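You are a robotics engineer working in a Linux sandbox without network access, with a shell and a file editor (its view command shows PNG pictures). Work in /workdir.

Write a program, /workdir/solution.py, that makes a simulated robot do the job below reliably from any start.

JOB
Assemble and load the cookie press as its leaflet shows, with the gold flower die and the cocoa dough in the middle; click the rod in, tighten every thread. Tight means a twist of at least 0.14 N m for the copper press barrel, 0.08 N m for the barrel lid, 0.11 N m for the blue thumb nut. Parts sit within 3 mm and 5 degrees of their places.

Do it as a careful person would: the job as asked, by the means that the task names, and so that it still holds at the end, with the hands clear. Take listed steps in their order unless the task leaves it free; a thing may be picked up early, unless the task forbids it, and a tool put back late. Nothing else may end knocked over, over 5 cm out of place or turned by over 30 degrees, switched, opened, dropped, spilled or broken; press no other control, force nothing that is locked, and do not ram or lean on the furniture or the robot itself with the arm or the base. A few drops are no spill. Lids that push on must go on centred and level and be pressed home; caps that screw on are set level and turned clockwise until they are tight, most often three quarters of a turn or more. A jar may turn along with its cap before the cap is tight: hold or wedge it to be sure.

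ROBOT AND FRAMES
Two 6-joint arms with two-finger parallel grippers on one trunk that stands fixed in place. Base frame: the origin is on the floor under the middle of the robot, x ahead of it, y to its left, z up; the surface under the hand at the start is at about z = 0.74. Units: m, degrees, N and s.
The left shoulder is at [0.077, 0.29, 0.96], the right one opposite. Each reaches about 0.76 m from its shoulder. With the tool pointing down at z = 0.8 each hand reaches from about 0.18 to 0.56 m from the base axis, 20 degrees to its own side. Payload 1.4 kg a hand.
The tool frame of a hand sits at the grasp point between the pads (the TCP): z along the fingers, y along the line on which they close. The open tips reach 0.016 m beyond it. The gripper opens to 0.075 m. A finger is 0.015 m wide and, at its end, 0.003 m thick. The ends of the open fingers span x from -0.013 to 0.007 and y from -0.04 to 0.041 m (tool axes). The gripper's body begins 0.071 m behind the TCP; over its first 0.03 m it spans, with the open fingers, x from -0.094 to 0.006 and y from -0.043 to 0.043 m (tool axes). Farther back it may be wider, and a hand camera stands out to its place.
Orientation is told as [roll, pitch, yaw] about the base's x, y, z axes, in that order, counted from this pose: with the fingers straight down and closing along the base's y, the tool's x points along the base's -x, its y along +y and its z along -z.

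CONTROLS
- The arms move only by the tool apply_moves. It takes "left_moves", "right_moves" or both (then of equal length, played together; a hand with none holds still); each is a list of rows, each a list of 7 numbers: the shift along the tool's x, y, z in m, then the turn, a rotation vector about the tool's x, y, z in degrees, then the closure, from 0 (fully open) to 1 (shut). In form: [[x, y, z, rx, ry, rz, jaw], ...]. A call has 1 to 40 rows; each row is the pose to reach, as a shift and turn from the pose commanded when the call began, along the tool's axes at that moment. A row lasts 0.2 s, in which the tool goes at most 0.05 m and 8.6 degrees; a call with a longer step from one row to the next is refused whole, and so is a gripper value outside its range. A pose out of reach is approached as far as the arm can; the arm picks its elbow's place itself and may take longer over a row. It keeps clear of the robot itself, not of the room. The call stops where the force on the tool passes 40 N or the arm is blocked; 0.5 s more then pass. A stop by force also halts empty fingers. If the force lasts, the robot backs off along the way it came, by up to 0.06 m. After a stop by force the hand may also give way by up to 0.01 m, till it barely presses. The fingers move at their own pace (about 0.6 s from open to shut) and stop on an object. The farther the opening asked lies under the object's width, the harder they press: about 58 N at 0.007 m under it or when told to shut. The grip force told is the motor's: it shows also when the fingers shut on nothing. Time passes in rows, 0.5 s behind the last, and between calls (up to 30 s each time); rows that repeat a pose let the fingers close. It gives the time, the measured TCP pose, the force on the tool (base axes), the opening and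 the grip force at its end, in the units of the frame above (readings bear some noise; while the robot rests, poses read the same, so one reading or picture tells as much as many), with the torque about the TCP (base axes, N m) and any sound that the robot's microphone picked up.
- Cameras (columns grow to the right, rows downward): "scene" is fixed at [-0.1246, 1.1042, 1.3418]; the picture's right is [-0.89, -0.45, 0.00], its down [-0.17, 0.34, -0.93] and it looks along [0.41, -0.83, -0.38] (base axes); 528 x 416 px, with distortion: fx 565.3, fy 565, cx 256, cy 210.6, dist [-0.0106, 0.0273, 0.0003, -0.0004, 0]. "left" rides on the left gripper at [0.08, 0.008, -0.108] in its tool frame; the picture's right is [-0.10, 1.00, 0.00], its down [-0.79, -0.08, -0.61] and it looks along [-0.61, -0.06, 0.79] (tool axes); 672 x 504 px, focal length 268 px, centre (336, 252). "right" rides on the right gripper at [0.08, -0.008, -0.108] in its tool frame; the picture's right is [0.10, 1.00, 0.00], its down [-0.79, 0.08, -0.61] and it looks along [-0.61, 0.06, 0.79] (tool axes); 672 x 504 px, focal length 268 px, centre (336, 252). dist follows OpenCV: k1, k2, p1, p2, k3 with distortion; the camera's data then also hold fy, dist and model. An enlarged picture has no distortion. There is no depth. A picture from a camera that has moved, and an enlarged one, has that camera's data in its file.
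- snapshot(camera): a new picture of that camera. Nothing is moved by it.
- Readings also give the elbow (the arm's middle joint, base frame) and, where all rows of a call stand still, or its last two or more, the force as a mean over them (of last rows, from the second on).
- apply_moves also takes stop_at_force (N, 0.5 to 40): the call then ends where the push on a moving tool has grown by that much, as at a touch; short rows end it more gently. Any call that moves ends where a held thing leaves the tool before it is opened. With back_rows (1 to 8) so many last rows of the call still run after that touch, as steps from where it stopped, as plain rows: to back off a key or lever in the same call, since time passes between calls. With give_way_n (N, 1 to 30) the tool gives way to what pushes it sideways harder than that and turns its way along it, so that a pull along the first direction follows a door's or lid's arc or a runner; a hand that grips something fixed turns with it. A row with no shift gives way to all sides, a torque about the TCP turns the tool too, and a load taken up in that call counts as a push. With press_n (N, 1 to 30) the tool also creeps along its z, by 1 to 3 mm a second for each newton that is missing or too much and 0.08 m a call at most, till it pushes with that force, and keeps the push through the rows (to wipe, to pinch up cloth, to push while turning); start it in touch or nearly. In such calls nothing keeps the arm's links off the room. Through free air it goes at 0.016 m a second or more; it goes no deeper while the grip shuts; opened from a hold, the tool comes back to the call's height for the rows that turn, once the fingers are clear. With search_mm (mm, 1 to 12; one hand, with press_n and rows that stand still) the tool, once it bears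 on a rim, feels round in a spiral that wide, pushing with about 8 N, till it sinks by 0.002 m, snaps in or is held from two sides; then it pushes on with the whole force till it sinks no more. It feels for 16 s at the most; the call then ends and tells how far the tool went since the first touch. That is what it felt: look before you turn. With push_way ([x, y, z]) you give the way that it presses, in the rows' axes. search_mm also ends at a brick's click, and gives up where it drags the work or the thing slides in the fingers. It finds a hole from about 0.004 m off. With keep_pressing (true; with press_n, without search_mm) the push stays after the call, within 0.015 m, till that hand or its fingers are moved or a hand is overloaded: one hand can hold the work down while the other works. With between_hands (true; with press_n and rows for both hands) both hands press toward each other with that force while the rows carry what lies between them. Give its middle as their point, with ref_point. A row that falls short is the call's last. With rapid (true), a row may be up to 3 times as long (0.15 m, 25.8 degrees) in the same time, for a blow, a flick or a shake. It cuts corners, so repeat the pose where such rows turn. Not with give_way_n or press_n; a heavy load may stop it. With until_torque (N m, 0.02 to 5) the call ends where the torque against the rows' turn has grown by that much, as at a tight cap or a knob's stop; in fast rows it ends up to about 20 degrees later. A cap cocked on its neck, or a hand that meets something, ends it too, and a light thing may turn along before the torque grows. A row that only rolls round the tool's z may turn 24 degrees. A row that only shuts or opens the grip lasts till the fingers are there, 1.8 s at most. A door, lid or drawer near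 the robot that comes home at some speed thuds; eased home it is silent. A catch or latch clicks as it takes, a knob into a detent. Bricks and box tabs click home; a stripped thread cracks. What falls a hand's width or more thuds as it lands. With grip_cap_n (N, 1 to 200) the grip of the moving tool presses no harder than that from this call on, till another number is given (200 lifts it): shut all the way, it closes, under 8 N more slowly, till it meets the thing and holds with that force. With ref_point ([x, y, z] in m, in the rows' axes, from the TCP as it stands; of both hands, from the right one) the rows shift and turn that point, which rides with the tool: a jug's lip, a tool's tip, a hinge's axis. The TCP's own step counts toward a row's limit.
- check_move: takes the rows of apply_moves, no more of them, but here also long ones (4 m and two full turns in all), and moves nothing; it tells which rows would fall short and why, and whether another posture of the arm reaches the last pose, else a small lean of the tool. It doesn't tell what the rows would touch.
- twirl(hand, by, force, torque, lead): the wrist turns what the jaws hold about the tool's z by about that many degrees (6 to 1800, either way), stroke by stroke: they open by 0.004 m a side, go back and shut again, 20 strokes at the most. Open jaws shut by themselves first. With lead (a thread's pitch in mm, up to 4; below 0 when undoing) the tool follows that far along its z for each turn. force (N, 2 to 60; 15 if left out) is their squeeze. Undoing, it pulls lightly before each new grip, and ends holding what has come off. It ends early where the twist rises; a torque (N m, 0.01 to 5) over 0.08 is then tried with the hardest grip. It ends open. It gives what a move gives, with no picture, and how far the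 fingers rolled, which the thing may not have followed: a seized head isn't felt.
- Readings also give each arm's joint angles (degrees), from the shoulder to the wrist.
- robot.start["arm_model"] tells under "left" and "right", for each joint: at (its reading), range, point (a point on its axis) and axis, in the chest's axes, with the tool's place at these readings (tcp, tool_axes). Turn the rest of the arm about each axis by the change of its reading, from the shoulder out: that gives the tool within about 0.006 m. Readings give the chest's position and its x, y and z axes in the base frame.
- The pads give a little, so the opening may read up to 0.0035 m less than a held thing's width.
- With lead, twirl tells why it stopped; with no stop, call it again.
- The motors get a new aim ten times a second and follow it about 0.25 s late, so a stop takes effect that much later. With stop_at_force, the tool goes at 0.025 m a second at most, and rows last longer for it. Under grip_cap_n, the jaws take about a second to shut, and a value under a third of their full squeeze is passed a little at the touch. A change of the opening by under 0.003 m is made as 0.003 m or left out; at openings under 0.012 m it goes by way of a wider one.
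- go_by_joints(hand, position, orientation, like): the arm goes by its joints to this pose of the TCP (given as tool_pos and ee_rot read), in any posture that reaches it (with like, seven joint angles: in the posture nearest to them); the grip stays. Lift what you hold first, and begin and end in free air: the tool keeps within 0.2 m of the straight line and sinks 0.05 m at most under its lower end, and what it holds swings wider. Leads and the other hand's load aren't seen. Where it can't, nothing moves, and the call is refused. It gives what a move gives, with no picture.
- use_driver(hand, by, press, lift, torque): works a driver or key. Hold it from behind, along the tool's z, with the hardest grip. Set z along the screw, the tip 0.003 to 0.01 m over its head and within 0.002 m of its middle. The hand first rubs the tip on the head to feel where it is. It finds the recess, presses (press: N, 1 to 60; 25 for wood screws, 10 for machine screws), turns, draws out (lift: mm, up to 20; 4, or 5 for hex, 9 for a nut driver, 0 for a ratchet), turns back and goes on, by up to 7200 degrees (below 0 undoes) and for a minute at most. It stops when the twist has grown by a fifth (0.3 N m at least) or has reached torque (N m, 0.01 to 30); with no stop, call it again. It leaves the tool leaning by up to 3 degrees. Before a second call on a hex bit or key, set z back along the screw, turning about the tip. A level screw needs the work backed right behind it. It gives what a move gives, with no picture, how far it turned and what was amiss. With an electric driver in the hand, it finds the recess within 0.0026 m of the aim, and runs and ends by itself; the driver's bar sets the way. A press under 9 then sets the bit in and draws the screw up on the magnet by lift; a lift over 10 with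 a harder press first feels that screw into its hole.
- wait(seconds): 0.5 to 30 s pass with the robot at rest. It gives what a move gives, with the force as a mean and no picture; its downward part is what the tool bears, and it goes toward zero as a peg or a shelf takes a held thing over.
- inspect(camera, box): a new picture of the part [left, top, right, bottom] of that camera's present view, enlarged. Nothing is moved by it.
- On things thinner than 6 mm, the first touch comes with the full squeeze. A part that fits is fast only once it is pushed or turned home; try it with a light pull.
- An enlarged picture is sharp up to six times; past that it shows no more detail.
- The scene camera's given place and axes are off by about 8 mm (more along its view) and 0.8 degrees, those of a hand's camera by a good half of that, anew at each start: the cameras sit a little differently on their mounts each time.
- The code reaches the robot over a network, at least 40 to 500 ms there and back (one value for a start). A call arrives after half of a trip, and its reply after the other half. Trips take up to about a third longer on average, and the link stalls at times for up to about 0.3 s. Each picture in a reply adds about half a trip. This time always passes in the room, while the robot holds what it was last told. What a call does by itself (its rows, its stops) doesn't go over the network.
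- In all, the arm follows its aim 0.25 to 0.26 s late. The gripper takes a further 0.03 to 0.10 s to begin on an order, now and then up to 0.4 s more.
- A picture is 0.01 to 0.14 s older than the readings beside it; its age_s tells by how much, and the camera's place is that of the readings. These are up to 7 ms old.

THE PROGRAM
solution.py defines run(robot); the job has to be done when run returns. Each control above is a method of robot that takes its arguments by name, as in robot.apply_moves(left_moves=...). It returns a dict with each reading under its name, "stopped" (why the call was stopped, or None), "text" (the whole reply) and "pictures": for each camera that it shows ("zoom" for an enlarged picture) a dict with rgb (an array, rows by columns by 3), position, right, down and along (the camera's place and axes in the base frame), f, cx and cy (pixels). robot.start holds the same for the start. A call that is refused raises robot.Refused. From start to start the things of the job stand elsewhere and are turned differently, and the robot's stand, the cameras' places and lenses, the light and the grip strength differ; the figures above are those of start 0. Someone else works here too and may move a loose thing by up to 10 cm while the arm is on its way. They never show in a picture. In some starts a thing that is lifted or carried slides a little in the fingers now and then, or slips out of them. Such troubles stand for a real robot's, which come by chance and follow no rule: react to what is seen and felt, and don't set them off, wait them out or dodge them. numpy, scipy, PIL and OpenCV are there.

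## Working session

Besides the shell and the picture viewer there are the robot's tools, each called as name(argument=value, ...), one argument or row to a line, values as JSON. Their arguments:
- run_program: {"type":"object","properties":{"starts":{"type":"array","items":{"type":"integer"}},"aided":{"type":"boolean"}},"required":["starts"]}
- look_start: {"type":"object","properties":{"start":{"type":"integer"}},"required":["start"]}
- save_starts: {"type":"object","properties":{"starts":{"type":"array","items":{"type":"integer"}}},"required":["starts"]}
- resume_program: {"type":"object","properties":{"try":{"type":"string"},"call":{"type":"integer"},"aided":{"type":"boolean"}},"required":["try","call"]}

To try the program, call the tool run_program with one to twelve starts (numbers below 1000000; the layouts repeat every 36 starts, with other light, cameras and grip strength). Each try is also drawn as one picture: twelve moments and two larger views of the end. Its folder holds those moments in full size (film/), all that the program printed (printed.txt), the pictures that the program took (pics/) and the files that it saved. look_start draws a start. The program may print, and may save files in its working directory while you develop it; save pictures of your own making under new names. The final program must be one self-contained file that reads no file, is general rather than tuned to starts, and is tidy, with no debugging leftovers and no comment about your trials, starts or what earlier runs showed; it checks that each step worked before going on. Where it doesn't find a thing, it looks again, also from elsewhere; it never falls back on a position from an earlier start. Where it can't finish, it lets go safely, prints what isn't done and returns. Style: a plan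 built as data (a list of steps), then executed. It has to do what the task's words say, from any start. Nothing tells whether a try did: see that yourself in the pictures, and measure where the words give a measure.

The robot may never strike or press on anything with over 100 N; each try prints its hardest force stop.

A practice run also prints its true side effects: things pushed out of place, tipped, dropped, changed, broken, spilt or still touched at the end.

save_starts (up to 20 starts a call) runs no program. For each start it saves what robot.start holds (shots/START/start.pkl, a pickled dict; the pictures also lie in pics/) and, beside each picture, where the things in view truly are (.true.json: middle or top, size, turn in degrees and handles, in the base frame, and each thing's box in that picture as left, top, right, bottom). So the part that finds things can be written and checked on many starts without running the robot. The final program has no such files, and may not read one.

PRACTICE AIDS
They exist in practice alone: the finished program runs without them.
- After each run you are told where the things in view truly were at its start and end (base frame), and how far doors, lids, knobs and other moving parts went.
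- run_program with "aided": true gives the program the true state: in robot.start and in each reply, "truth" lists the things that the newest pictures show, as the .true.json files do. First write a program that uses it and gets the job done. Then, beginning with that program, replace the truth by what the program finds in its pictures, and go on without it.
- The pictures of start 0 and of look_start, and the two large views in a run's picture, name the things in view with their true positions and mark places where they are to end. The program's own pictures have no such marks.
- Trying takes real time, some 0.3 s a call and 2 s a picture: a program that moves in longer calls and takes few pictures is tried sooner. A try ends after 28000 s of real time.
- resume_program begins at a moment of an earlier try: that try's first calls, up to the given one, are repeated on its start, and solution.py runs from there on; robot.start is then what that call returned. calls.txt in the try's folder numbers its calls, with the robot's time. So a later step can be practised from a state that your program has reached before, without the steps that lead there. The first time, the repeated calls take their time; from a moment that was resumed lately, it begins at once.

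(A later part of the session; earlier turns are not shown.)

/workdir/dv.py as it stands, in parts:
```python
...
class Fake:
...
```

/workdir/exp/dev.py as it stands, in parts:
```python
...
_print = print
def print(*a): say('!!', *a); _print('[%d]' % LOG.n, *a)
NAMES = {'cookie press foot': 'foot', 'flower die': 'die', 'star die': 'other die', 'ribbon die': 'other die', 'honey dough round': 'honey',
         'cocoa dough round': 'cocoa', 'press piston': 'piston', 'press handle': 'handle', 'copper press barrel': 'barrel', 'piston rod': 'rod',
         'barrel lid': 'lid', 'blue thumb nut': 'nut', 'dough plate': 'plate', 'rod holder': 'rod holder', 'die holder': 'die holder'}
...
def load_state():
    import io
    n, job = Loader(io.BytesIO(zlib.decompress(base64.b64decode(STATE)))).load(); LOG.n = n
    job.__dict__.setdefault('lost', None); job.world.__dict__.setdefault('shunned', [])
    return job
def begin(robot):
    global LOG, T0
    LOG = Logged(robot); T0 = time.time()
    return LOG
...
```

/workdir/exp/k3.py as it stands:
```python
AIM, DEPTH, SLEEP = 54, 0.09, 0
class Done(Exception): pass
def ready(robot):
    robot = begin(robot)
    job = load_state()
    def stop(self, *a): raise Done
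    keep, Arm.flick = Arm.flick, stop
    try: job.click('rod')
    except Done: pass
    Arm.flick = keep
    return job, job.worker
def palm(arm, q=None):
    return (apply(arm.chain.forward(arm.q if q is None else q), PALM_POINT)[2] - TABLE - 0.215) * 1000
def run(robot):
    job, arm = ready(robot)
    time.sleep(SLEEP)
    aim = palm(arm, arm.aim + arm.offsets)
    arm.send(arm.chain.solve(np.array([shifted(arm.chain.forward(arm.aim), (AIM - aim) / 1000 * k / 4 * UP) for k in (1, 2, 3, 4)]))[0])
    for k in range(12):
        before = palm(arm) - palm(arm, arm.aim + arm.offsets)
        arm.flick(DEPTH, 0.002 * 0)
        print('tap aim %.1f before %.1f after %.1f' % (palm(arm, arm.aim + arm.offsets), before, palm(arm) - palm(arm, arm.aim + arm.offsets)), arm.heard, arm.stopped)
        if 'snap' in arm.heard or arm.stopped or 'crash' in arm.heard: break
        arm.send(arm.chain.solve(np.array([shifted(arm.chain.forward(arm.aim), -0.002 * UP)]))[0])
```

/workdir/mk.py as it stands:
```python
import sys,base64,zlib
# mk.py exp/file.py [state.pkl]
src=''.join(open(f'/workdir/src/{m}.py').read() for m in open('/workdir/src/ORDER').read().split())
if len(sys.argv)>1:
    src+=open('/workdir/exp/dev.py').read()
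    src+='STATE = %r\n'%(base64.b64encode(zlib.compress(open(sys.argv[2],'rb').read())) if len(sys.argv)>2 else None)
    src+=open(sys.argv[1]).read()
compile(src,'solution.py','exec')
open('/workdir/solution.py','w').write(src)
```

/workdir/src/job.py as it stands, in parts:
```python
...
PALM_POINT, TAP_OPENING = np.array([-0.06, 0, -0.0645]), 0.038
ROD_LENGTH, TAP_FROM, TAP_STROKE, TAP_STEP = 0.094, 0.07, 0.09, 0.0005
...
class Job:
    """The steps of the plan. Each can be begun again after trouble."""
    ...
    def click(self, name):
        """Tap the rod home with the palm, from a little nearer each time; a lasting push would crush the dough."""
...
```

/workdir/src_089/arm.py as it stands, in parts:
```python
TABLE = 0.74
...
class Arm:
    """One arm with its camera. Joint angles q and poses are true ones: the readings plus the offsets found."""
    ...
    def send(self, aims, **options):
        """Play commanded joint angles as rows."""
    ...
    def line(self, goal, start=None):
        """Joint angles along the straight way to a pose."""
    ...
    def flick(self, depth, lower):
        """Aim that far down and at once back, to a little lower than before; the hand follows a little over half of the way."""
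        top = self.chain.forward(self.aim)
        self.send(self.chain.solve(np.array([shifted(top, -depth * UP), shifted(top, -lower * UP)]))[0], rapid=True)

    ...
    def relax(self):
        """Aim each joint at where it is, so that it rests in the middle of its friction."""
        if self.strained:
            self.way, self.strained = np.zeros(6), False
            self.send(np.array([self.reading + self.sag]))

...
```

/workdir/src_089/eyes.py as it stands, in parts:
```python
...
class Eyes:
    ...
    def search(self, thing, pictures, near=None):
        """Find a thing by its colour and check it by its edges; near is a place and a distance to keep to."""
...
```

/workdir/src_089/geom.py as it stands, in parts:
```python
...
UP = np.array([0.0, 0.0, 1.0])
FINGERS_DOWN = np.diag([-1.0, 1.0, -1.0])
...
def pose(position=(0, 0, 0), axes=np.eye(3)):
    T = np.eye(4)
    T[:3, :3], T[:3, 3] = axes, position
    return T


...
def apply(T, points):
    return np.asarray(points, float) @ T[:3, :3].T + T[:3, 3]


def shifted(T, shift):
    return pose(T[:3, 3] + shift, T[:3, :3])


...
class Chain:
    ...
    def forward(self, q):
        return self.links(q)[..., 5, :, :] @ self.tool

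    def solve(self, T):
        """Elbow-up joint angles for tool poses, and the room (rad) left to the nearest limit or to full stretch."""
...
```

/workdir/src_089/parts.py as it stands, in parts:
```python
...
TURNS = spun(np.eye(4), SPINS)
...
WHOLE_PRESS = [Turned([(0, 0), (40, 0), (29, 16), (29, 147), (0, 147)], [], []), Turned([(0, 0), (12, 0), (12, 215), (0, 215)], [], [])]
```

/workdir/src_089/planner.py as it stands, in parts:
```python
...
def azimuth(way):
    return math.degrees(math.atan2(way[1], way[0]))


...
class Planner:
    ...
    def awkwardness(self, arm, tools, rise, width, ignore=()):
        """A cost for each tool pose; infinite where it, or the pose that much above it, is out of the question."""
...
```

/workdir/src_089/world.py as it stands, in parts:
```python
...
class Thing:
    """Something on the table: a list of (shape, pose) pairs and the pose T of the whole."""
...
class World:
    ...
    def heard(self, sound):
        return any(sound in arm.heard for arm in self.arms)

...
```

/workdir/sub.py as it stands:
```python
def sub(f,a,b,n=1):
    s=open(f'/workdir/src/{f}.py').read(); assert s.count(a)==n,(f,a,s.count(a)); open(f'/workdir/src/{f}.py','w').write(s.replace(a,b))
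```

```bash
cd /workdir && cat > exp/k3.tmpl <<'E'
class Done(Exception): pass
def ready(robot):
    robot = begin(robot)
    job = load_state()
    def stop(self, *a): raise Done
    keep, Arm.flick = Arm.flick, stop
    try: job.click('rod')
    except Done: pass
    Arm.flick = keep
    return job, job.worker
def palm(arm, q=None):
    return (apply(arm.chain.forward(arm.q if q is None else q), PALM_POINT)[2] - TABLE - 0.215) * 1000
def run(robot):
    job, arm = ready(robot)
    time.sleep(SLEEP)
    T = arm.chain.forward(arm.aim)
    zero = palm(arm, arm.aim + arm.offsets)
    _print('rest offset %.1f' % (palm(arm) - zero), end=' ')
    at = lambda z: shifted(T, (z - zero) / 1000 * UP)
    def go(zs, **o):
        q, room = arm.chain.solve(np.array([at(z) for z in zs]))
        if room.min() < 0: _print('room', room.min(), end=' ')
        arm.send(q, **o)
    go(np.linspace(zero, BOTTOM + UPS, 6)[1:])
    for k in range(50):
        bottom = BOTTOM - STEP * k
        go(list(np.linspace(bottom + UPS, bottom, ROWS + 1)[1:]) + [bottom + UPS - STEP], rapid=True)
        if 'snap' in arm.heard or arm.stopped or 'crash' in arm.heard: break
    _print('taps', k + 1, 'bottom', bottom, arm.heard, arm.stopped, 'dt %.2f' % LOG.t)
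E
cat > k3.sh <<'E'
#!/bin/bash
# k3.sh RUN BOTTOM STEP UPS ROWS SLEEP
(echo "BOTTOM, STEP, UPS, ROWS, SLEEP = $2, $3, $4, $5, $6"; cat exp/k3.tmpl) > exp/k3.py; python3 mk.py exp/k3.py runs/$1/state_10.pkl
E
./k3.sh 093_start85 -10 0.5 140 4 0
```

```text
(no output)
```

resume_program(
  try="093_start85",
  call=542,
)

```text
start 85: the program ran to its end; ended at 754 s after 31 calls; force stops 0; side effects: none; picture: runs/097_start85/film.png
truly, at the start (base frame, m): cookie press foot middle [0.417, 0.04, 0.756], turned -88.0 degrees; flower die middle [0.383, 0.265, 0.763], turned -60.0 degrees; honey dough round middle [0.347, -0.103, 0.759], turned -87.0 degrees; cocoa dough round middle [0.284, -0.071, 0.759], turned -87.0 degrees; honey dough round middle [0.287, -0.142, 0.759], turned -87.0 degrees; press piston middle [0.494, 0.088, 0.753], turned 89.0 degrees; press handle middle [0.549, -0.13, 0.746], turned -114.0 degrees; copper press barrel middle [0.574, 0.094, 0.765], turned -48.0 degrees; piston rod middle [0.54, -0.023, 0.795], turned -111.0 degrees; barrel lid middle [0.339, 0.128, 0.751], turned -177.0 degrees; blue thumb nut middle [0.296, 0.022, 0.748], turned -128.0 degrees; star die middle [0.314, 0.225, 0.763], turned -60.0 degrees; dough plate middle [0.306, -0.105, 0.746], turned -87.0 degrees; die holder middle [0.383, 0.265, 0.75], turned -60.0 degrees; ribbon die middle [0.452, 0.305, 0.763], turned -60.0 degrees; rod holder middle [0.54, -0.023, 0.756], turned -111.0 degrees
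truly, at the end (base frame, m): cookie press foot middle [0.344, 0.335, 0.756], turned -109.0 degrees; press piston middle [0.343, 0.335, 0.861], turned 73.0 degrees; press handle middle [0.549, -0.13, 0.746], turned -114.0 degrees; copper press barrel middle [0.344, 0.335, 0.82], turned -68.0 degrees; piston rod middle [0.343, 0.335, 0.906], turned -61.0 degrees; barrel lid middle [0.339, 0.128, 0.751], turned -177.0 degrees; blue thumb nut middle [0.296, 0.022, 0.748], turned -128.0 degrees; die holder middle [0.383, 0.265, 0.75], turned -60.0 degrees; ribbon die middle [0.452, 0.305, 0.763], turned -60.0 degrees; sugar bee middle [0.495, 0.46, 0.764], turned 0.0 degrees; sugar flower middle [0.495, 0.505, 0.762], turned 0.0 degrees; sugar bee middle [0.495, 0.55, 0.764], turned 0.0 degrees; dough plate middle [0.306, -0.105, 0.746], turned -87.0 degrees; sugar flower middle [0.495, 0.595, 0.762], turned 0.0 degrees; pick holder middle [0.495, 0.595, 0.752], turned -90.0 degrees; honey-topped comb cake middle [0.58, 0.536, 0.756], turned -90.0 degrees
rest offset 0.2 taps 24 bottom -21.5 heard: thudheard: snap None dt 753.60
```

```bash
cd /workdir && ./k3.sh 093_start85 -25.5 1 140 4 0.03
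```

```text
(no output)
```

resume_program(
  try="093_start85",
  call=542,
)

```text
start 85: the program ran to its end; ended at 718 s after 8 calls; force stops 0; side effects: none; picture: runs/098_start85/film.png
truly, at the start (base frame, m): cookie press foot middle [0.417, 0.04, 0.756], turned -88.0 degrees; flower die middle [0.383, 0.265, 0.763], turned -60.0 degrees; honey dough round middle [0.347, -0.103, 0.759], turned -87.0 degrees; cocoa dough round middle [0.284, -0.071, 0.759], turned -87.0 degrees; honey dough round middle [0.287, -0.142, 0.759], turned -87.0 degrees; press piston middle [0.494, 0.088, 0.753], turned 89.0 degrees; press handle middle [0.549, -0.13, 0.746], turned -114.0 degrees; copper press barrel middle [0.574, 0.094, 0.765], turned -48.0 degrees; piston rod middle [0.54, -0.023, 0.795], turned -111.0 degrees; barrel lid middle [0.339, 0.128, 0.751], turned -177.0 degrees; blue thumb nut middle [0.296, 0.022, 0.748], turned -128.0 degrees; star die middle [0.314, 0.225, 0.763], turned -60.0 degrees; dough plate middle [0.306, -0.105, 0.746], turned -87.0 degrees; die holder middle [0.383, 0.265, 0.75], turned -60.0 degrees; ribbon die middle [0.452, 0.305, 0.763], turned -60.0 degrees; rod holder middle [0.54, -0.023, 0.756], turned -111.0 degrees
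truly, at the end (base frame, m): cookie press foot middle [0.344, 0.335, 0.756], turned -109.0 degrees; press piston middle [0.343, 0.335, 0.861], turned 74.0 degrees; press handle middle [0.549, -0.13, 0.746], turned -114.0 degrees; copper press barrel middle [0.344, 0.335, 0.82], turned -68.0 degrees; piston rod middle [0.343, 0.335, 0.906], turned -61.0 degrees; barrel lid middle [0.339, 0.128, 0.751], turned -177.0 degrees; blue thumb nut middle [0.296, 0.022, 0.748], turned -128.0 degrees; die holder middle [0.383, 0.265, 0.75], turned -60.0 degrees; ribbon die middle [0.452, 0.305, 0.763], turned -60.0 degrees; sugar bee middle [0.495, 0.46, 0.764], turned 0.0 degrees; sugar flower middle [0.495, 0.505, 0.762], turned 0.0 degrees; sugar bee middle [0.495, 0.55, 0.764], turned 0.0 degrees; dough plate middle [0.306, -0.105, 0.746], turned -87.0 degrees; sugar flower middle [0.495, 0.595, 0.762], turned 0.0 degrees; pick holder middle [0.495, 0.595, 0.752], turned -90.0 degrees; honey-topped comb cake middle [0.58, 0.536, 0.756], turned -90.0 degrees
rest offset -0.7 taps 2 bottom -26.5 heard: thudheard: snap None dt 717.60
```

```bash
cd /workdir && python3 - <<'E'
s=open('exp/k3.tmpl').read()
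s=s.replace("""        if 'snap' in arm.heard or""","""        LOG.snapshot(camera='scene')
        z = {NAMES.get(t['name']): t['centre'][2] for t in LOG.truth or []}
        _print('%.1f:%s/%s' % (bottom, z.get('rod'), z.get('piston')), end=' ')
        if 'snap' in arm.heard or""")
open('exp/k5.tmpl','w').write(s)
E
(echo "BOTTOM, STEP, UPS, ROWS, SLEEP = -16, 0.25, 140, 4, 0"; cat exp/k5.tmpl) > exp/k3.py; python3 mk.py exp/k3.py runs/093_start85/state_10.pkl
```

```text
(no output)
```

resume_program(
  try="093_start85",
  call=542,
  aided=true,
)

```text
start 85: the program ran to its end; ended at 758 s after 56 calls; force stops 0; side effects: none; picture: runs/099_start85/film.png
truly, at the start (base frame, m): cookie press foot middle [0.417, 0.04, 0.756], turned -88.0 degrees; flower die middle [0.383, 0.265, 0.763], turned -60.0 degrees; honey dough round middle [0.347, -0.103, 0.759], turned -87.0 degrees; cocoa dough round middle [0.284, -0.071, 0.759], turned -87.0 degrees; honey dough round middle [0.287, -0.142, 0.759], turned -87.0 degrees; press piston middle [0.494, 0.088, 0.753], turned 89.0 degrees; press handle middle [0.549, -0.13, 0.746], turned -114.0 degrees; copper press barrel middle [0.574, 0.094, 0.765], turned -48.0 degrees; piston rod middle [0.54, -0.023, 0.795], turned -111.0 degrees; barrel lid middle [0.339, 0.128, 0.751], turned -177.0 degrees; blue thumb nut middle [0.296, 0.022, 0.748], turned -128.0 degrees; star die middle [0.314, 0.225, 0.763], turned -60.0 degrees; dough plate middle [0.306, -0.105, 0.746], turned -87.0 degrees; die holder middle [0.383, 0.265, 0.75], turned -60.0 degrees; ribbon die middle [0.452, 0.305, 0.763], turned -60.0 degrees; rod holder middle [0.54, -0.023, 0.756], turned -111.0 degrees
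truly, at the end (base frame, m): cookie press foot middle [0.344, 0.335, 0.756], turned -109.0 degrees; press piston middle [0.343, 0.335, 0.861], turned 74.0 degrees; press handle middle [0.549, -0.13, 0.746], turned -114.0 degrees; copper press barrel middle [0.344, 0.335, 0.82], turned -68.0 degrees; piston rod middle [0.343, 0.335, 0.906], turned -61.0 degrees; barrel lid middle [0.339, 0.128, 0.751], turned -177.0 degrees; blue thumb nut middle [0.296, 0.022, 0.748], turned -128.0 degrees; die holder middle [0.383, 0.265, 0.75], turned -60.0 degrees; ribbon die middle [0.452, 0.305, 0.763], turned -60.0 degrees; sugar bee middle [0.495, 0.46, 0.764], turned 0.0 degrees; sugar flower middle [0.495, 0.505, 0.762], turned 0.0 degrees; sugar bee middle [0.495, 0.55, 0.764], turned 0.0 degrees; dough plate middle [0.306, -0.105, 0.746], turned -87.0 degrees; sugar flower middle [0.495, 0.595, 0.762], turned 0.0 degrees; pick holder middle [0.495, 0.595, 0.752], turned -90.0 degrees; honey-topped comb cake middle [0.58, 0.536, 0.756], turned -90.0 degrees
rest offset -0.4 -16.0:0.908/0.861 -16.2:0.908/0.861 -16.5:0.908/0.861 -16.8:0.908/0.861 -17.0:0.908/0.861 -17.2:0.908/0.861 -17.5:0.908/0.861 -17.8:0.908/0.861 -18.0:0.908/0.861 -18.2:0.908/0.861 -18.5:0.908/0.861 -18.8:0.908/0.861 -19.0:0.908/0.861 -19.2:0.908/0.861 -19.5:0.908/0.861 -19.8:0.908/0.861 -20.0:0.908/0.861 -20.2:0.908/0.861 -20.5:0.908/0.861 -20.8:0.908/0.861 -21.0:0.908/0.861 -21.2:0.908/0.861 -21.5:0.908/0.861 -21.8:0.908/0.861 -22.0:0.906/0.861 taps 25 bottom -22.0 heard: thudheard: snap None dt 757.60
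```

```bash
cd /workdir && ./k3.sh 093_start85 -28.5 0 140 4 0.05
```

```text
(no output)
```

resume_program(
  try="093_start85",
  call=542,
)

```text
start 85: the program ran to its end; ended at 717 s after 8 calls; force stops 0; side effects: none; picture: runs/100_start85/film.png
truly, at the start (base frame, m): cookie press foot middle [0.417, 0.04, 0.756], turned -88.0 degrees; flower die middle [0.383, 0.265, 0.763], turned -60.0 degrees; honey dough round middle [0.347, -0.103, 0.759], turned -87.0 degrees; cocoa dough round middle [0.284, -0.071, 0.759], turned -87.0 degrees; honey dough round middle [0.287, -0.142, 0.759], turned -87.0 degrees; press piston middle [0.494, 0.088, 0.753], turned 89.0 degrees; press handle middle [0.549, -0.13, 0.746], turned -114.0 degrees; copper press barrel middle [0.574, 0.094, 0.765], turned -48.0 degrees; piston rod middle [0.54, -0.023, 0.795], turned -111.0 degrees; barrel lid middle [0.339, 0.128, 0.751], turned -177.0 degrees; blue thumb nut middle [0.296, 0.022, 0.748], turned -128.0 degrees; star die middle [0.314, 0.225, 0.763], turned -60.0 degrees; dough plate middle [0.306, -0.105, 0.746], turned -87.0 degrees; die holder middle [0.383, 0.265, 0.75], turned -60.0 degrees; ribbon die middle [0.452, 0.305, 0.763], turned -60.0 degrees; rod holder middle [0.54, -0.023, 0.756], turned -111.0 degrees
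truly, at the end (base frame, m): cookie press foot middle [0.344, 0.335, 0.756], turned -109.0 degrees; press piston middle [0.343, 0.335, 0.861], turned 74.0 degrees; press handle middle [0.549, -0.13, 0.746], turned -114.0 degrees; copper press barrel middle [0.344, 0.335, 0.82], turned -68.0 degrees; piston rod middle [0.343, 0.335, 0.906], turned -61.0 degrees; barrel lid middle [0.339, 0.128, 0.751], turned -177.0 degrees; blue thumb nut middle [0.296, 0.022, 0.748], turned -128.0 degrees; die holder middle [0.383, 0.265, 0.75], turned -60.0 degrees; ribbon die middle [0.452, 0.305, 0.763], turned -60.0 degrees; sugar bee middle [0.495, 0.46, 0.764], turned 0.0 degrees; sugar flower middle [0.495, 0.505, 0.762], turned 0.0 degrees; sugar bee middle [0.495, 0.55, 0.764], turned 0.0 degrees; dough plate middle [0.306, -0.105, 0.746], turned -87.0 degrees; sugar flower middle [0.495, 0.595, 0.762], turned 0.0 degrees; pick holder middle [0.495, 0.595, 0.752], turned -90.0 degrees; honey-topped comb cake middle [0.58, 0.536, 0.756], turned -90.0 degrees
rest offset -0.1 taps 1 bottom -28.5 heard: thudheard: snap None dt 716.80
```

```bash
cd /workdir && ./k3.sh 093_start85 -31 0 140 4 0.08
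```

```text
(no output)
```

resume_program(
  try="093_start85",
  call=542,
)

```text
start 85: the program ran to its end; ended at 717 s after 8 calls; force stops 0; side effects: none; picture: runs/101_start85/film.png
truly, at the start (base frame, m): cookie press foot middle [0.417, 0.04, 0.756], turned -88.0 degrees; flower die middle [0.383, 0.265, 0.763], turned -60.0 degrees; honey dough round middle [0.347, -0.103, 0.759], turned -87.0 degrees; cocoa dough round middle [0.284, -0.071, 0.759], turned -87.0 degrees; honey dough round middle [0.287, -0.142, 0.759], turned -87.0 degrees; press piston middle [0.494, 0.088, 0.753], turned 89.0 degrees; press handle middle [0.549, -0.13, 0.746], turned -114.0 degrees; copper press barrel middle [0.574, 0.094, 0.765], turned -48.0 degrees; piston rod middle [0.54, -0.023, 0.795], turned -111.0 degrees; barrel lid middle [0.339, 0.128, 0.751], turned -177.0 degrees; blue thumb nut middle [0.296, 0.022, 0.748], turned -128.0 degrees; star die middle [0.314, 0.225, 0.763], turned -60.0 degrees; dough plate middle [0.306, -0.105, 0.746], turned -87.0 degrees; die holder middle [0.383, 0.265, 0.75], turned -60.0 degrees; ribbon die middle [0.452, 0.305, 0.763], turned -60.0 degrees; rod holder middle [0.54, -0.023, 0.756], turned -111.0 degrees
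truly, at the end (base frame, m): cookie press foot middle [0.344, 0.335, 0.756], turned -109.0 degrees; press piston middle [0.343, 0.335, 0.861], turned 74.0 degrees; press handle middle [0.549, -0.13, 0.746], turned -114.0 degrees; copper press barrel middle [0.344, 0.335, 0.82], turned -68.0 degrees; piston rod middle [0.343, 0.335, 0.906], turned -61.0 degrees; barrel lid middle [0.339, 0.128, 0.751], turned -177.0 degrees; blue thumb nut middle [0.296, 0.022, 0.748], turned -128.0 degrees; die holder middle [0.383, 0.265, 0.75], turned -60.0 degrees; ribbon die middle [0.452, 0.305, 0.763], turned -60.0 degrees; sugar bee middle [0.495, 0.46, 0.764], turned 0.0 degrees; sugar flower middle [0.495, 0.505, 0.762], turned 0.0 degrees; sugar bee middle [0.495, 0.55, 0.764], turned 0.0 degrees; dough plate middle [0.306, -0.105, 0.746], turned -87.0 degrees; sugar flower middle [0.495, 0.595, 0.762], turned 0.0 degrees; pick holder middle [0.495, 0.595, 0.752], turned -90.0 degrees; honey-topped comb cake middle [0.58, 0.536, 0.756], turned -90.0 degrees
rest offset -1.7 taps 1 bottom -31 heard: thudheard: snap None dt 716.70
```

```bash
cd /workdir && ./k3.sh 093_start85 -34.5 0 140 4 0.01
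```

```text
(no output)
```

resume_program(
  try="093_start85",
  call=542,
)

```text
start 85: the program ran to its end; ended at 717 s after 8 calls; force stops 0; side effects: none; picture: runs/102_start85/film.png
truly, at the start (base frame, m): cookie press foot middle [0.417, 0.04, 0.756], turned -88.0 degrees; flower die middle [0.383, 0.265, 0.763], turned -60.0 degrees; honey dough round middle [0.347, -0.103, 0.759], turned -87.0 degrees; cocoa dough round middle [0.284, -0.071, 0.759], turned -87.0 degrees; honey dough round middle [0.287, -0.142, 0.759], turned -87.0 degrees; press piston middle [0.494, 0.088, 0.753], turned 89.0 degrees; press handle middle [0.549, -0.13, 0.746], turned -114.0 degrees; copper press barrel middle [0.574, 0.094, 0.765], turned -48.0 degrees; piston rod middle [0.54, -0.023, 0.795], turned -111.0 degrees; barrel lid middle [0.339, 0.128, 0.751], turned -177.0 degrees; blue thumb nut middle [0.296, 0.022, 0.748], turned -128.0 degrees; star die middle [0.314, 0.225, 0.763], turned -60.0 degrees; dough plate middle [0.306, -0.105, 0.746], turned -87.0 degrees; die holder middle [0.383, 0.265, 0.75], turned -60.0 degrees; ribbon die middle [0.452, 0.305, 0.763], turned -60.0 degrees; rod holder middle [0.54, -0.023, 0.756], turned -111.0 degrees
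truly, at the end (base frame, m): cookie press foot middle [0.344, 0.335, 0.756], turned -109.0 degrees; press piston middle [0.343, 0.335, 0.861], turned 74.0 degrees; press handle middle [0.549, -0.13, 0.746], turned -114.0 degrees; copper press barrel middle [0.344, 0.335, 0.82], turned -68.0 degrees; piston rod middle [0.343, 0.335, 0.906], turned -60.0 degrees; barrel lid middle [0.339, 0.128, 0.751], turned -177.0 degrees; blue thumb nut middle [0.296, 0.022, 0.748], turned -128.0 degrees; die holder middle [0.383, 0.265, 0.75], turned -60.0 degrees; ribbon die middle [0.452, 0.305, 0.763], turned -60.0 degrees; sugar bee middle [0.495, 0.46, 0.764], turned 0.0 degrees; sugar flower middle [0.495, 0.505, 0.762], turned 0.0 degrees; sugar bee middle [0.495, 0.55, 0.764], turned 0.0 degrees; dough plate middle [0.306, -0.105, 0.746], turned -87.0 degrees; sugar flower middle [0.495, 0.595, 0.762], turned 0.0 degrees; pick holder middle [0.495, 0.595, 0.752], turned -90.0 degrees; honey-topped comb cake middle [0.58, 0.536, 0.756], turned -90.0 degrees
rest offset -0.9 taps 1 bottom -34.5 heard: thudheard: snap None dt 716.70
```

```bash
cd /workdir && ./k3.sh 093_start85 -39 0 140 4 0.06
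```

```text
(no output)
```

resume_program(
  try="093_start85",
  call=542,
)

```text
start 85: the program ran to its end; ended at 717 s after 8 calls; force stops 0; side effects: cp dough3 broken; picture: runs/103_start85/film.png
truly, at the start (base frame, m): cookie press foot middle [0.417, 0.04, 0.756], turned -88.0 degrees; flower die middle [0.383, 0.265, 0.763], turned -60.0 degrees; honey dough round middle [0.347, -0.103, 0.759], turned -87.0 degrees; cocoa dough round middle [0.284, -0.071, 0.759], turned -87.0 degrees; honey dough round middle [0.287, -0.142, 0.759], turned -87.0 degrees; press piston middle [0.494, 0.088, 0.753], turned 89.0 degrees; press handle middle [0.549, -0.13, 0.746], turned -114.0 degrees; copper press barrel middle [0.574, 0.094, 0.765], turned -48.0 degrees; piston rod middle [0.54, -0.023, 0.795], turned -111.0 degrees; barrel lid middle [0.339, 0.128, 0.751], turned -177.0 degrees; blue thumb nut middle [0.296, 0.022, 0.748], turned -128.0 degrees; star die middle [0.314, 0.225, 0.763], turned -60.0 degrees; dough plate middle [0.306, -0.105, 0.746], turned -87.0 degrees; die holder middle [0.383, 0.265, 0.75], turned -60.0 degrees; ribbon die middle [0.452, 0.305, 0.763], turned -60.0 degrees; rod holder middle [0.54, -0.023, 0.756], turned -111.0 degrees
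truly, at the end (base frame, m): cookie press foot middle [0.344, 0.335, 0.756], turned -109.0 degrees; press piston middle [0.343, 0.335, 0.84], turned 82.0 degrees; press handle middle [0.549, -0.13, 0.746], turned -114.0 degrees; copper press barrel middle [0.344, 0.335, 0.82], turned -64.0 degrees; piston rod middle [0.343, 0.333, 0.885], turned -52.0 degrees; barrel lid middle [0.339, 0.128, 0.751], turned -177.0 degrees; blue thumb nut middle [0.296, 0.022, 0.748], turned -128.0 degrees; die holder middle [0.383, 0.265, 0.75], turned -60.0 degrees; ribbon die middle [0.452, 0.305, 0.763], turned -60.0 degrees; sugar bee middle [0.495, 0.46, 0.764], turned 0.0 degrees; sugar flower middle [0.495, 0.505, 0.762], turned 0.0 degrees; sugar bee middle [0.495, 0.55, 0.764], turned 0.0 degrees; dough plate middle [0.306, -0.105, 0.746], turned -87.0 degrees; sugar flower middle [0.495, 0.595, 0.762], turned 0.0 degrees; pick holder middle [0.495, 0.595, 0.752], turned -90.0 degrees; honey-topped comb cake middle [0.58, 0.536, 0.756], turned -90.0 degrees
rest offset -0.3 taps 1 bottom -39 heard: thudheard: snap, crash None dt 716.80
```

```bash
cd /workdir
cat src/planner.py; cat dry.py
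```

```text
HOLDS = np.array([pose(0.158 * UP, hand_axes(yaw, -lean)) @ pose([0, 0, -0.008]) for yaw in range(0, 360, 10) for lean in (86, 92)])
HOLD_WAY = 0.06


def azimuth(way):
    return math.degrees(math.atan2(way[1], way[0]))


class Move:
    """One way to carry a part: the arm, the part's pose as it is taken, the grasp, and the pose that it is brought to."""

    def __init__(self, cost, arm=None, start=None, grasp=None, end=None):
        self.cost, self.arm, self.start, self.grasp, self.end = cost, arm, start, grasp, end


class Planner:
    """Chooses arms, grasps and places."""

    def __init__(self, world):
        self.world = world
        self.site = None

    def awkwardness(self, arm, tools, rise, width, ignore=()):
        """A cost for each tool pose; infinite where it, or the pose that much above it, is out of the question."""
        flat = tools.reshape(-1, 4, 4)
        both = np.stack([flat, flat + pose(rise * UP) - np.eye(4)])
        q, room = arm.chain.solve(both)
        room = room.min(0)
        sight = np.linspace(PAD, arm.mount[:3, 3], 8)[1:5]
        cost = np.full(len(flat), np.inf)
        fit = np.flatnonzero((room > 0.05) & (flat[:, 2, 2] < 0.1))
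        if len(fit):
            clear = self.world.clearance(arm, q[:, fit], width, ignore=ignore, alone=True).min(0)
            lean = np.degrees(np.arccos(-flat[fit, 2, 2].clip(-1, 1)))
            camera = (both[1, fit] @ arm.mount)[:, 0, 3]
            farther = both[1, fit]
            farther[:, :2, 3] += 0.01 * unit(farther[:, :2, 3] - arm.base[:2])
            points = np.einsum("kij,nj->kni", flat[fit, :3, :3], sight) + flat[fit, None, :3, 3]
            blind = np.any([other.distance(points).min(1) < 0.003 for other in self.world.standing() if other not in ignore], 0)
            cost[fit] = np.where(clear > 0.003, (lean / 20) ** 2 + 0.02 / np.maximum(clear, 0.001) + 0.15 / room[fit]
                                 + 0.3 * q[0, fit, 5] ** 2 + 0.7 * (q[0, fit, 4] - math.pi / 2) ** 2
                                 + 100 * np.maximum(0.18 - camera, 0) + 3 * blind + 6 * (arm.chain.solve(farther)[1] < 0.03), np.inf)
        for goal in self.world.shunned:
            cost += 8 * (np.linalg.norm((both - goal)[..., :3, :] * [1, 1, 1, 20], axis=(-1, -2)).min(0) < 0.7)
        return cost.reshape(tools.shape[:-2])

    def handling(self, arm, thing, T):
        """For each of the part's grasps: the cost of holding it at T, and the turn of T about its own axis that is best for that."""
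        part = PARTS[thing.name]
        poses = T @ part.turns
        ignore = [thing] + (self.world.pressed if self.world.on_press(thing.middle(T)) else [])
        cost = self.awkwardness(arm, poses @ part.grasps[:, None], part.rise, opening_for(thing), ignore) + part.askew / 10
        return cost.min(1), poses[np.arange(len(poses)), cost.argmin(1)]

    def fitting(self, arm, thing, ends):
        """For each of the part's grasps: the cost of putting it into the press, and the best of the poses at its entry."""
        part = PARTS[thing.name]
        rise = max(self.world.top() - ends[0, 2, 3], 0) + 0.012
        cost = self.awkwardness(arm, ends @ part.grasps[:, None], rise, part.opening, [thing] + self.world.pressed)
        cost[~part.fit] = np.inf
        return cost.min(1), ends[cost.argmin(1)]

    def best_move(self, thing, starts, ends):
        """The cheapest pairing of what handling or fitting gave for each arm."""
        moves = [Move(here[k] + there[k], arm, start[k], grasp, end[k])
                 for arm, (here, start), (there, end) in zip(self.world.arms, starts, ends)
                 for k, grasp in enumerate(PARTS[thing.name].grasps)]
        return min(moves, key=lambda move: move.cost)

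    def each_arm(self, method, *arguments):
        return [method(arm, *arguments) for arm in self.world.arms]

    def free_spots(self, thing, obstacles, margin, spacing):
        points = GRID[::spacing, ::spacing].reshape(-1, 2)
        points = np.c_[points, np.full(len(points), TABLE + 0.003)]
        room = np.min([other.distance(points) for other in obstacles if other is not thing], 0)
        return points[(self.world.inside(points) > margin + 0.015) & (room > margin)] - 0.003 * UP

    def lies(self, thing, worker):
        """Poses on free spots of the table, handy for the working arm, in which a part can be left."""
        half = {"barrel": 0.03, "handle": 0.03}.get(thing.name, thing.body[0][0].radius)
        spots = self.free_spots(thing, self.world.standing(), half + 0.018, 6)
        spots = spots[np.linalg.norm(spots - self.site, axis=1) > 0.09 + half]
        far = [np.linalg.norm(spots - arm.base, axis=1) for arm in (worker, self.world.other(worker))]
        order, chosen = np.argsort(np.abs(far[0] - 0.4) + np.maximum(far[1] - 0.48, 0) * 0.5), []
        for spot in spots[order]:
            if len(chosen) < 14 and all(np.linalg.norm(spot - other) > 0.035 for other in chosen):
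                chosen.append(spot)
        if thing.name not in ("barrel", "handle"):
            return [pose(spot) for spot in chosen]
        flat = LOOKS[thing.name].lies[0]
        found = [T @ flat for spot in chosen for T in spun(pose(spot), azimuth(worker.base - spot) + np.arange(-90, 91, 30))]
        others = [other for other in self.world.standing() if other is not thing]
        return [T for T in found if min(other.distance(thing.corners(T)).min() for other in others) > 0.012
                and self.world.inside(thing.corners(T)).min() > 0.025]

    def detour(self, thing, worker, ends):
        """The best move to a free spot from which the part can then be brought to the ends; its cost counts both legs."""
        starts, best = self.each_arm(self.handling, thing, thing.T), Move(np.inf)
        for lie in self.lies(thing, worker):
            there = self.each_arm(self.handling, thing, lie)
            move = self.best_move(thing, starts, there)
            move.cost = 3.5 + 0.3 * move.cost + self.best_move(thing, there, ends).cost
            best = min(best, move, key=lambda move: move.cost)
        return best

    def free_way(self, arm, thing, length):
        """The level shift of that length for which a hand, and a thing that may come along with it, have the most room."""
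        ways = length * np.array([heading(angle) for angle in range(0, 360, 30)])
        ignore = [thing, arm.held] + self.world.pressed
        room = np.min([other.distance(thing.corners() + ways[:, None]).min(1) for other in self.world.standing() if other not in ignore], 0)
        costs = self.awkwardness(arm, np.array([shifted(arm.tool, way) for way in ways]), 0, arm.width, ignore)
        return ways[np.argmin(np.minimum(costs, 100) + 0.1 / np.maximum(room, 0.001))]

    def sweep(self, arm, thing, point, other=None, margin=0.002):
        """The widest range of yaws, clockwise, through which a hand can turn a part at a point.

        other gives the joint angles of the other arm if it is near."""
        yaws = azimuth(point - arm.base) + np.arange(140, -141, -5)
        q, room = arm.chain.solve(spun(pose(point), yaws) @ THREADS[thing.name].grasp)
        width = PARTS[thing.name].opening
        ignore = [thing] + [near for near in self.world.standing() if np.linalg.norm((near.middle() - point)[:2]) < 0.03]
        good = (room > 0.03 + 6 * margin) & (self.world.clearance(arm, q, width, ignore=ignore, alone=True) > 0.012)
        if other is not None:
            good &= self.world.apart(arm, q, width, other) > 0.012
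        runs, count = ndimage.label(good)
        return yaws[runs == np.argmax(np.bincount(runs[good]))][1:-1] if count else yaws[:0]

    def hold(self, worker, point, handles, margin=0.002):
        """For each yaw of the handle: the cost and the pose of the other hand's best hold of the rod.

        The fingers pass under the handle only from its side."""
        holder, nut = self.world.other(worker), self.world.named("nut")
        tools, costs = pose(point) @ HOLDS, np.full(len(HOLDS), np.inf)
        q, room = holder.chain.solve(np.stack([tools @ pose([0, 0, -back]) for back in (0, 0.02, HOLD_WAY)]))
        gone = [thing for thing in self.world.things if thing.name in PARTS]
        for k in np.flatnonzero(room.min(0) > 0.03 + 3 * margin):
            clear = self.world.clearance(holder, q[:, k], PARTS["rod"].opening, ignore=gone, alone=True).min()
            strokes = self.sweep(worker, nut, point + PARTS["nut"].rest * UP, q[0, k], margin) if clear > margin else []
            if len(strokes) > 8 + 500 * margin:
                costs[k] = 80 / len(strokes) + 0.15 / room[:, k].min() + 0.01 / clear + 0.7 * (q[0, k, 4] - math.pi / 2) ** 2
        askew = np.abs(wrap(np.subtract.outer(handles, [azimuth(tool[:3, 2]) for tool in tools]) + 90, 180))
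        costs = np.where(askew < 30, costs + (askew / 18) ** 2, np.inf)
        return costs.min(1), tools[costs.argmin(1)]

    def reach(self, thing, worker, parts, site=None):
        """The cost of taking a part when its turn comes: with those before it gone, and the press at the site if one is given.

        The rod cannot be put down on the way, so the same hand has to get it into the press."""
        world, now = self.world, self.world.things
        world.things = [other for other in now if other.name != "foot" and other not in parts[:parts.index(thing)]]
        if site is not None:
            world.things.append(Thing("press", pose(site), [FOOT] if thing.name in ("die", "barrel") else WHOLE_PRESS))
        costs = []
        for arm in world.arms:
            cost = self.handling(arm, thing, thing.T)[0]
            if thing.name == "rod" and site is not None:
                ends = pose(site + PARTS["rod"].entry * UP) @ TURNS @ PARTS["rod"].grasps[:, None]
                cost = cost + self.awkwardness(arm, ends, 0.02, 0.02, world.things[-1:]).min(1) - 4 * (arm is not worker)
            costs.append(cost.min() + 4 * (arm is not worker))
        world.things = now
        return min(*costs, np.inf if thing.name == "rod" and site is not None else 60)

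    def choose_site(self):
        """Where the press is built, by which arm, and the parts that have to be cleared away from there first."""
        world = self.world
        foot = world.named("foot")
        parts = [thing for name in list(PARTS)[1:] for thing in world.things if thing.name == name]
        loose = [thing for thing in parts if thing.name in ("barrel", "piston", "lid", "handle", "nut")]
        spots = self.free_spots(foot, [thing for thing in world.things if thing not in loose], 0.052, 4)
        crowd = sum(np.clip((0.1 - thing.distance(spots + 0.005 * UP)) / 0.03, 0, 1.5) for thing in loose)
        ranked = []
        for worker in world.arms:
            far = [np.linalg.norm((spots - arm.base)[:, :2], axis=1) for arm in (worker, world.other(worker))]
            cost = ((far[0] - 0.3) / 0.035) ** 2 + (np.maximum(0.54 - far[1], 0) / 0.03) ** 2 + (np.maximum(far[1] - 0.68, 0) / 0.03) ** 2
            cost += np.maximum(0.3 - spots[:, 0], 0) / 0.03 + np.maximum(0.08 - world.inside(spots), 0) / 0.02
            ranked += [(own + crowding, own, worker, spot) for own, crowding, spot in zip(cost, crowd, spots) if own < 12]
        unhindered = {(thing, arm): self.reach(thing, arm, parts) for thing in parts for arm in {entry[2] for entry in ranked}}
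        best, tried = (np.inf,), []
        for _, cost, worker, spot in sorted(ranked, key=first):
            if len(tried) >= 14 and np.isfinite(best[0]) or any(np.linalg.norm(spot - other) < 0.02 for other in tried):
                continue
            tried.append(spot)
            cost += self.hold(worker, spot, np.arange(0, 180, 10), 0.01)[0].reshape(2, -1).min(0).max()
            cost += 0.3 * self.awkwardness(worker, spun(pose(spot), SPINS) @ PARTS["foot"].grasps[1], 0.03, 0.073, loose + [foot]).min()
            in_the_way = []
            for thing in parts if np.isfinite(cost) else []:
                reach = self.reach(thing, worker, parts, spot)
                if thing in loose and (reach > unhindered[thing, worker] + 5 or thing.distance(spot + 0.005 * UP) < 0.062):
                    in_the_way.append(thing)
                cost += 0.4 * (unhindered[thing, worker] + 6 if thing in in_the_way else reach)
            best = min(best, (cost, spot, worker, in_the_way), key=first)
        if not np.isfinite(best[0]):
            raise Trouble("there is no room to build the press")
        self.site = best[1]
        return best[2:]


def opening_for(thing):
    return 0.06 if thing.name == "handle" else PARTS[thing.name].opening
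from dv import *
from t24 import truth
import traceback
class Dry:
    class Refused(Exception): pass
    def __init__(s):
        s.start=Fake('runs/059_start1').start; s.n=0; s.t=0; s.q={}; s.cart={}; s.aim={}; s.w={'left':.075,'right':.075}; s.f={'left':0,'right':0}; s.low=(1,); s.step=None
    def bind(s,job):
        s.job=job
        for a in job.world.arms: s.q[a.side]=s.aim[a.side]=a.reading.copy()
    def reply(s,text='',tq=0):
        r={'stopped':None,'text':text}; s.n+=1; s.t+=0.7
        for a in s.job.world.arms:
            T=a.told.forward(s.q[a.side])
            for k,v in dict(tool_pos=T[:3,3],ee_rot=rpy(T[:3,:3]),width=s.w[a.side],grasp_force=s.f[a.side],ft_force=[0,0,0],torque=[0,0,tq]).items(): r[a.side+'_'+k]=v
        return r
    def wait(s,seconds): return s.reply(tq=s.tq)
    def apply_moves(s,left_moves=None,right_moves=None,**kw):
        side='left' if left_moves else 'right'; rows=np.array(left_moves or right_moves); a=getattr(s.job.world,side); T=s.cart.setdefault(side,a.told.forward(s.aim[side])); s.t+=0.2*len(rows); s.cart[side]=T@pose(rows[-1,:3],rot(np.radians(rows[-1,3:6])))
        for r in rows:
            s.aim[side],room=a.told.solve(T@pose(r[:3],rot(np.radians(r[3:6]))))
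            if room<-0.04 and s.low!=s.step: s.low=s.step; print('   out of range',s.step,'%.2f'%room,np.degrees(s.aim[side]).round(),[f.name for f in traceback.extract_stack()][1:-2])
            s.q[side]=np.clip(s.q[side],s.aim[side]-FRICTION,s.aim[side]+FRICTION)
        if 'grip_cap_n' in kw: s.q[side]=s.aim[side].copy()
        w=0.0751*(1-rows[-1,6]); want=getattr(s,'want',0)
        s.w[side],s.f[side]=(max(w,want-0.001),3) if w<want and (w==0 or want>0.035 and w>want-.004) else (w,0)
        if w==0 and a.anchored: s.w[side]=0.009
        s.tq=0.3 if s.step and s.step[0]=='screw' and s.job.world.named(s.step[1]).screwed>360*THREADS[s.step[1]].turns-65 else 0
        return s.reply('heard: snap' if s.step and s.step[0]=='click' and kw.get('rapid') else '',s.tq)
def layout(W,s):
    cal=pickle.load(open(f'cal/{s if 1<=s<=12 else 4}.pkl','rb')); W.table=cal['table']
    if 1<=s<=12: W.things=[Thing(n,T) for n,T in cal['things'] if n!='clutter']+[Thing('clutter',pose(TABLE*UP),[Block(c*1000)]) for c in cal['clutter']]
    else:
        W.things=true_things(truth(s)); names=[t.name for t in W.things]
        if 'rod holder' not in names: W.things.append(Thing('rod holder',shifted(W.named('rod').T,-0.008*UP)))
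        if 'rod' not in names: W.things.append(Thing('rod',shifted(W.named('rod holder').T,0.008*UP)))
        x=min(min(t.corners()[:,0].min() for t in W.things)-0.02,np.mean([t.middle()[0] for t in W.things])-0.195)
        W.table=spatial.ConvexHull([(x,-.27),(x,.6),(.85,.6),(.85,-.27)]).equations
Hands.close_up=lambda s,*a: None; Arm.gauge=lambda s,o: (s.set_jaw(o,200),s.width)[1]
def _spot(s,arm,thing,*a,**k): s.world.robot.t+=0.3
Hands.spot=_spot; Hands.feel=lambda s,arm: None; Hands.sight=lambda s,arm: np.zeros(3); Job.read_square=lambda *a: None
Job.level=lambda s,arm,thing: -thing.screwed/360*THREADS[thing.name].pitch
_shut=Hands.shut
def shut(s,arm,thing,force): s.world.robot.want=PARTS[thing.name].width; return _shut(s,arm,thing,force)
Hands.shut=shut
_take=Hands.take
def take(s,thing,move):
    OUT.append('%s:%s%.0f/%.0f'%(thing.name[:3],move.arm.side[0].upper(),tilt(move.start@move.grasp@pose(axes=FINGERS_DOWN)),move.cost)); return _take(s,thing,move)
Hands.take=take
_sw=Planner.sweep
def sweep(s,*a):
    r=_sw(s,*a)
    if s.world.robot.step[0]=='screw' and traceback.extract_stack()[-2].name=='screw': OUT.append('<%d>'%(5*len(r)))
    return r
Planner.sweep=sweep
for s in map(int,sys.argv[1:] if __name__=='__main__' else []):
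    r=Dry(); job=Job(r); r.bind(job); layout(job.world,s); OUT=[]; t0=time.time()
    try:
        for r.step in PLAN[1:]:
            job.part=None; getattr(job,r.step[0])(r.step[1])
            if len(sys.argv)==2: OUT.append('[%d %.0f]'%(r.n,r.t))
            if r.step[0]=='stand': OUT.append('%s@%.2f,%.2f'%(job.worker.side[0],*job.planner.site[:2]))
        err=''
    except Exception as e:
        err='FAIL %s %r %s'%(r.step,e,[f'{f.name}:{f.lineno}' for f in traceback.extract_tb(e.__traceback__)][1:])
    print(s,'%.0fs'%(time.time()-t0),r.n,'%.0f'%r.t,' '.join(OUT),err,flush=True)
```

```bash
cd /workdir && cat > t96.py <<'E'
import glob,re
from dv import *
st=Fake('runs/059_start1')
job=Job(st)
res=[]
for f in sorted(glob.glob('runs/0[89]*_start*/trace.txt')):
    m=re.search(r'choose_site (\w+) \[(.*?)\]',open(f).read())
    if not m: continue
    arm=getattr(job.world,m[1]); site=np.array(m[2].split(),float)
    tools=pose([*site[:2],0.955])@TURNS@pose(axes=FINGERS_DOWN)@pose(-PALM_POINT)
    out=[]
    for rise in (0.07,0.128):
        job.world.things=[Thing('press',pose(site),WHOLE_PRESS)]
        job.world.things.append(Thing('x',pose([2,2,0.74]),WHOLE_PRESS))
        c=job.planner.awkwardness(arm,tools,rise,0.038,job.world.things[:1])
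        k=c.argmin()
        q,room=arm.chain.solve(shifted(tools[k],rise*UP))
        out+=[c.min(),azimuth(-tools[k][:3,0])-azimuth(site-arm.base),room]
    res.append((np.linalg.norm((site-arm.base)[:2]),*out))
res=np.array(sorted(res)); print(res[::3]); print(res[-5:])
E
python3 t96.py
```

```text
[[  0.26   0.9   18.72   0.29   2.89  18.72   0.06]
 [  0.27   0.81 -12.96   0.29   2.64 -12.96   0.06]
 [  0.29   0.7   -3.92   0.3    2.46  -3.92   0.07]
 [  0.3    0.69   0.02   0.3    2.49   0.02   0.06]
 [  0.3    0.69  -7.57   0.3    2.52  -7.57   0.06]
 [  0.3    0.7    9.48   0.29   2.54   9.48   0.06]
 [  0.31   0.7   -3.67   0.29   2.56  -3.67   0.06]
 [  0.31   0.75  -5.08   0.29   2.64  -5.08   0.06]
 [  0.31   0.72   5.79   0.29   2.64   5.79   0.06]
 [  0.31   0.73   7.49   0.29   2.7    7.49   0.06]
 [  0.32   0.71   3.45   0.29   2.72   3.45   0.06]
 [  0.32   0.71   5.15   0.29   2.8    5.15   0.06]
 [  0.32   0.69  -0.51   0.29   2.79  -0.51   0.06]
 [  0.33   0.74  -1.1    0.28   3.2   -1.1    0.05]
 [  0.34   0.73  -1.92   0.28    inf  28.08   0.04]]
[[ 0.33  0.74 -1.1   0.28  3.2  -1.1   0.05]
 [ 0.34  0.72  7.76  0.28   inf 22.76  0.05]
 [ 0.34  0.7   3.98  0.28   inf 18.98  0.04]
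 [ 0.34  0.73 -1.92  0.28   inf 28.08  0.04]
 [ 0.37  0.76 -3.98  0.25   inf 11.02  0.01]]
```

```bash
cd /workdir && grep -n "def solve" -A32 src/geom.py; grep -n "self.low" src/geom.py; python3 - <<'E'
from sub import sub
sub('arm','''    def flick(self, depth, lower):
        """Aim that far down and at once back, to a little lower than before; the hand follows a little over half of the way."""
        top = self.chain.forward(self.aim)
        self.send(self.chain.solve(np.array([shifted(top, -depth * UP), shifted(top, -lower * UP)]))[0], rapid=True)
''','''    def flick(self, bottom):
        """Aim steadily down to a pose and snatch the aim back, so that the hand turns round some 0.02 m short of it."""
        heights = FLICK * np.array([0.75, 0.5, 0.25, 0, 1])
        self.send(self.chain.solve(np.array([shifted(bottom, height * UP) for height in heights]))[0], rapid=True)
''')
sub('arm','ROW = 0.048, 8.4\n','ROW = 0.048, 8.4\nFLICK = 0.14\n')
sub('job','ROD_LENGTH, TAP_FROM, TAP_STROKE, TAP_STEP = 0.094, 0.07, 0.09, 0.0005','ROD_LENGTH, TAP_FROM, TAP_DEPTHS = 0.094, 0.07, np.arange(0.013, 0.034, 0.0007)')
sub('job','''            arm.relax()
            for _ in range(50):
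                arm.flick(TAP_STROKE, TAP_STEP)
                if arm.stopped or world.heard("snap") or world.heard("crash"):
                    break
            hands.rise(arm, touch[2, 3] + TAP_STROKE - apply(arm.tool, PALM_POINT)[2])
''','''            arm.relax()
            touch = shifted(arm.chain.forward(arm.aim), -TAP_FROM * UP)
            arm.send(arm.line(shifted(touch, (FLICK - TAP_DEPTHS[0]) * UP), arm.chain.forward(arm.aim))[::4])
            for depth in TAP_DEPTHS:
                arm.flick(shifted(touch, -depth * UP))
                if arm.stopped or world.heard("snap") or world.heard("crash"):
                    break
''')
E
grep -n "def rise" -A14 src/hands.py
```

```text
141:    def solve(self, T):
142-        """Elbow-up joint angles for tool poses, and the room (rad) left to the nearest limit or to full stretch."""
143-        D = np.asarray(T) @ inv(self.tool)
144-        a, p = self.axes, self.points
145-        wrist = D[..., :3, :3] @ self.wrist + D[..., :3, 3]
146-        d1 = angle_about(a[0], self.wrist - p[0], wrist - p[0])
147-        back = turns_about(a[0], -d1)
148-        R = back @ D[..., :3, :3]
149-        wrist = (back @ (wrist - p[0])[..., None])[..., 0] + p[0]
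150-        roll_axis = R @ a[5]
151-        side = np.cross(a[4], a[5]) @ a[1]
152-        d5 = (np.arcsin(np.clip(roll_axis @ a[1], -1, 1)) - math.asin(a[5] @ a[1])) * np.sign(side)
153-        R5 = turns_about(a[4], d5)
154-        pitch = angle_about(a[1], R5 @ a[5], roll_axis)
155-        Rp = turns_about(a[1], pitch)
156-        d6 = angle_about(a[5], a[4], np.swapaxes(Rp @ R5, -1, -2) @ R @ a[4])
157-        reach = wrist - Rp @ (self.wrist - p[3]) - p[1]
158-        flat = np.eye(3) - np.outer(a[1], a[1])
159-        upper, fore = flat @ (p[2] - p[1]), flat @ (p[3] - p[2])
160-        lu, lf = np.linalg.norm(upper), np.linalg.norm(fore)
161-        cosine = (np.sum((reach @ flat) ** 2, -1) - lu ** 2 - lf ** 2) / (2 * lu * lf)
162-        bend = angle_about(a[1], upper, fore)
163-        d3 = np.sign(bend) * np.arccos(np.clip(cosine, -1, 1)) - bend
164-        d2 = angle_about(a[1], upper + turns_about(a[1], d3) @ fore, reach)
165-        q = self.q0 + np.stack([d1, d2, d3, pitch - d2 - d3, d5, d6], -1)
166-        middle = (self.low + self.high) / 2
167-        q = middle + wrap(q - middle)
168-        return q, np.minimum(np.minimum(q - self.low, self.high - q).min(-1), 1.5 * (1 - np.abs(cosine)))
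112:        self.low, self.high = np.radians(model["range"])[used].T
166:        middle = (self.low + self.high) / 2
168:        return q, np.minimum(np.minimum(q - self.low, self.high - q).min(-1), 1.5 * (1 - np.abs(cosine)))
126:    def rise(self, arm, height):
127-        """Go straight up, or as steeply as the arm's reach allows."""
128-        inward = unit((arm.base - arm.tool[:3, 3]) * [1, 1, 0])
129-        goals = np.array([shifted(arm.tool, height * (up * UP + back * inward))
130-                          for up, back in ((1, 0), (0.8, 0), (1, 0.15), (1, 0.3), (1, -0.3), (1, 0.6), (1, 1), (0.5, 0))])
131-        arm.slide(goals[np.argmax(np.minimum(arm.chain.solve(goals)[1], 0.015))], speed=0.012)
132-
133-    def shut(self, arm, thing, force):
134-        """Close the fingers on a part; gives its pose in the hand."""
135-        part = PARTS[thing.name]
136-        if force:
137-            arm.set_jaw(0, force)
138-        else:
139-            arm.pinch(part.width)
140-        if not (arm.spans(part.width, 0.004) or arm.rest().spans(part.width, 0.004)):
```

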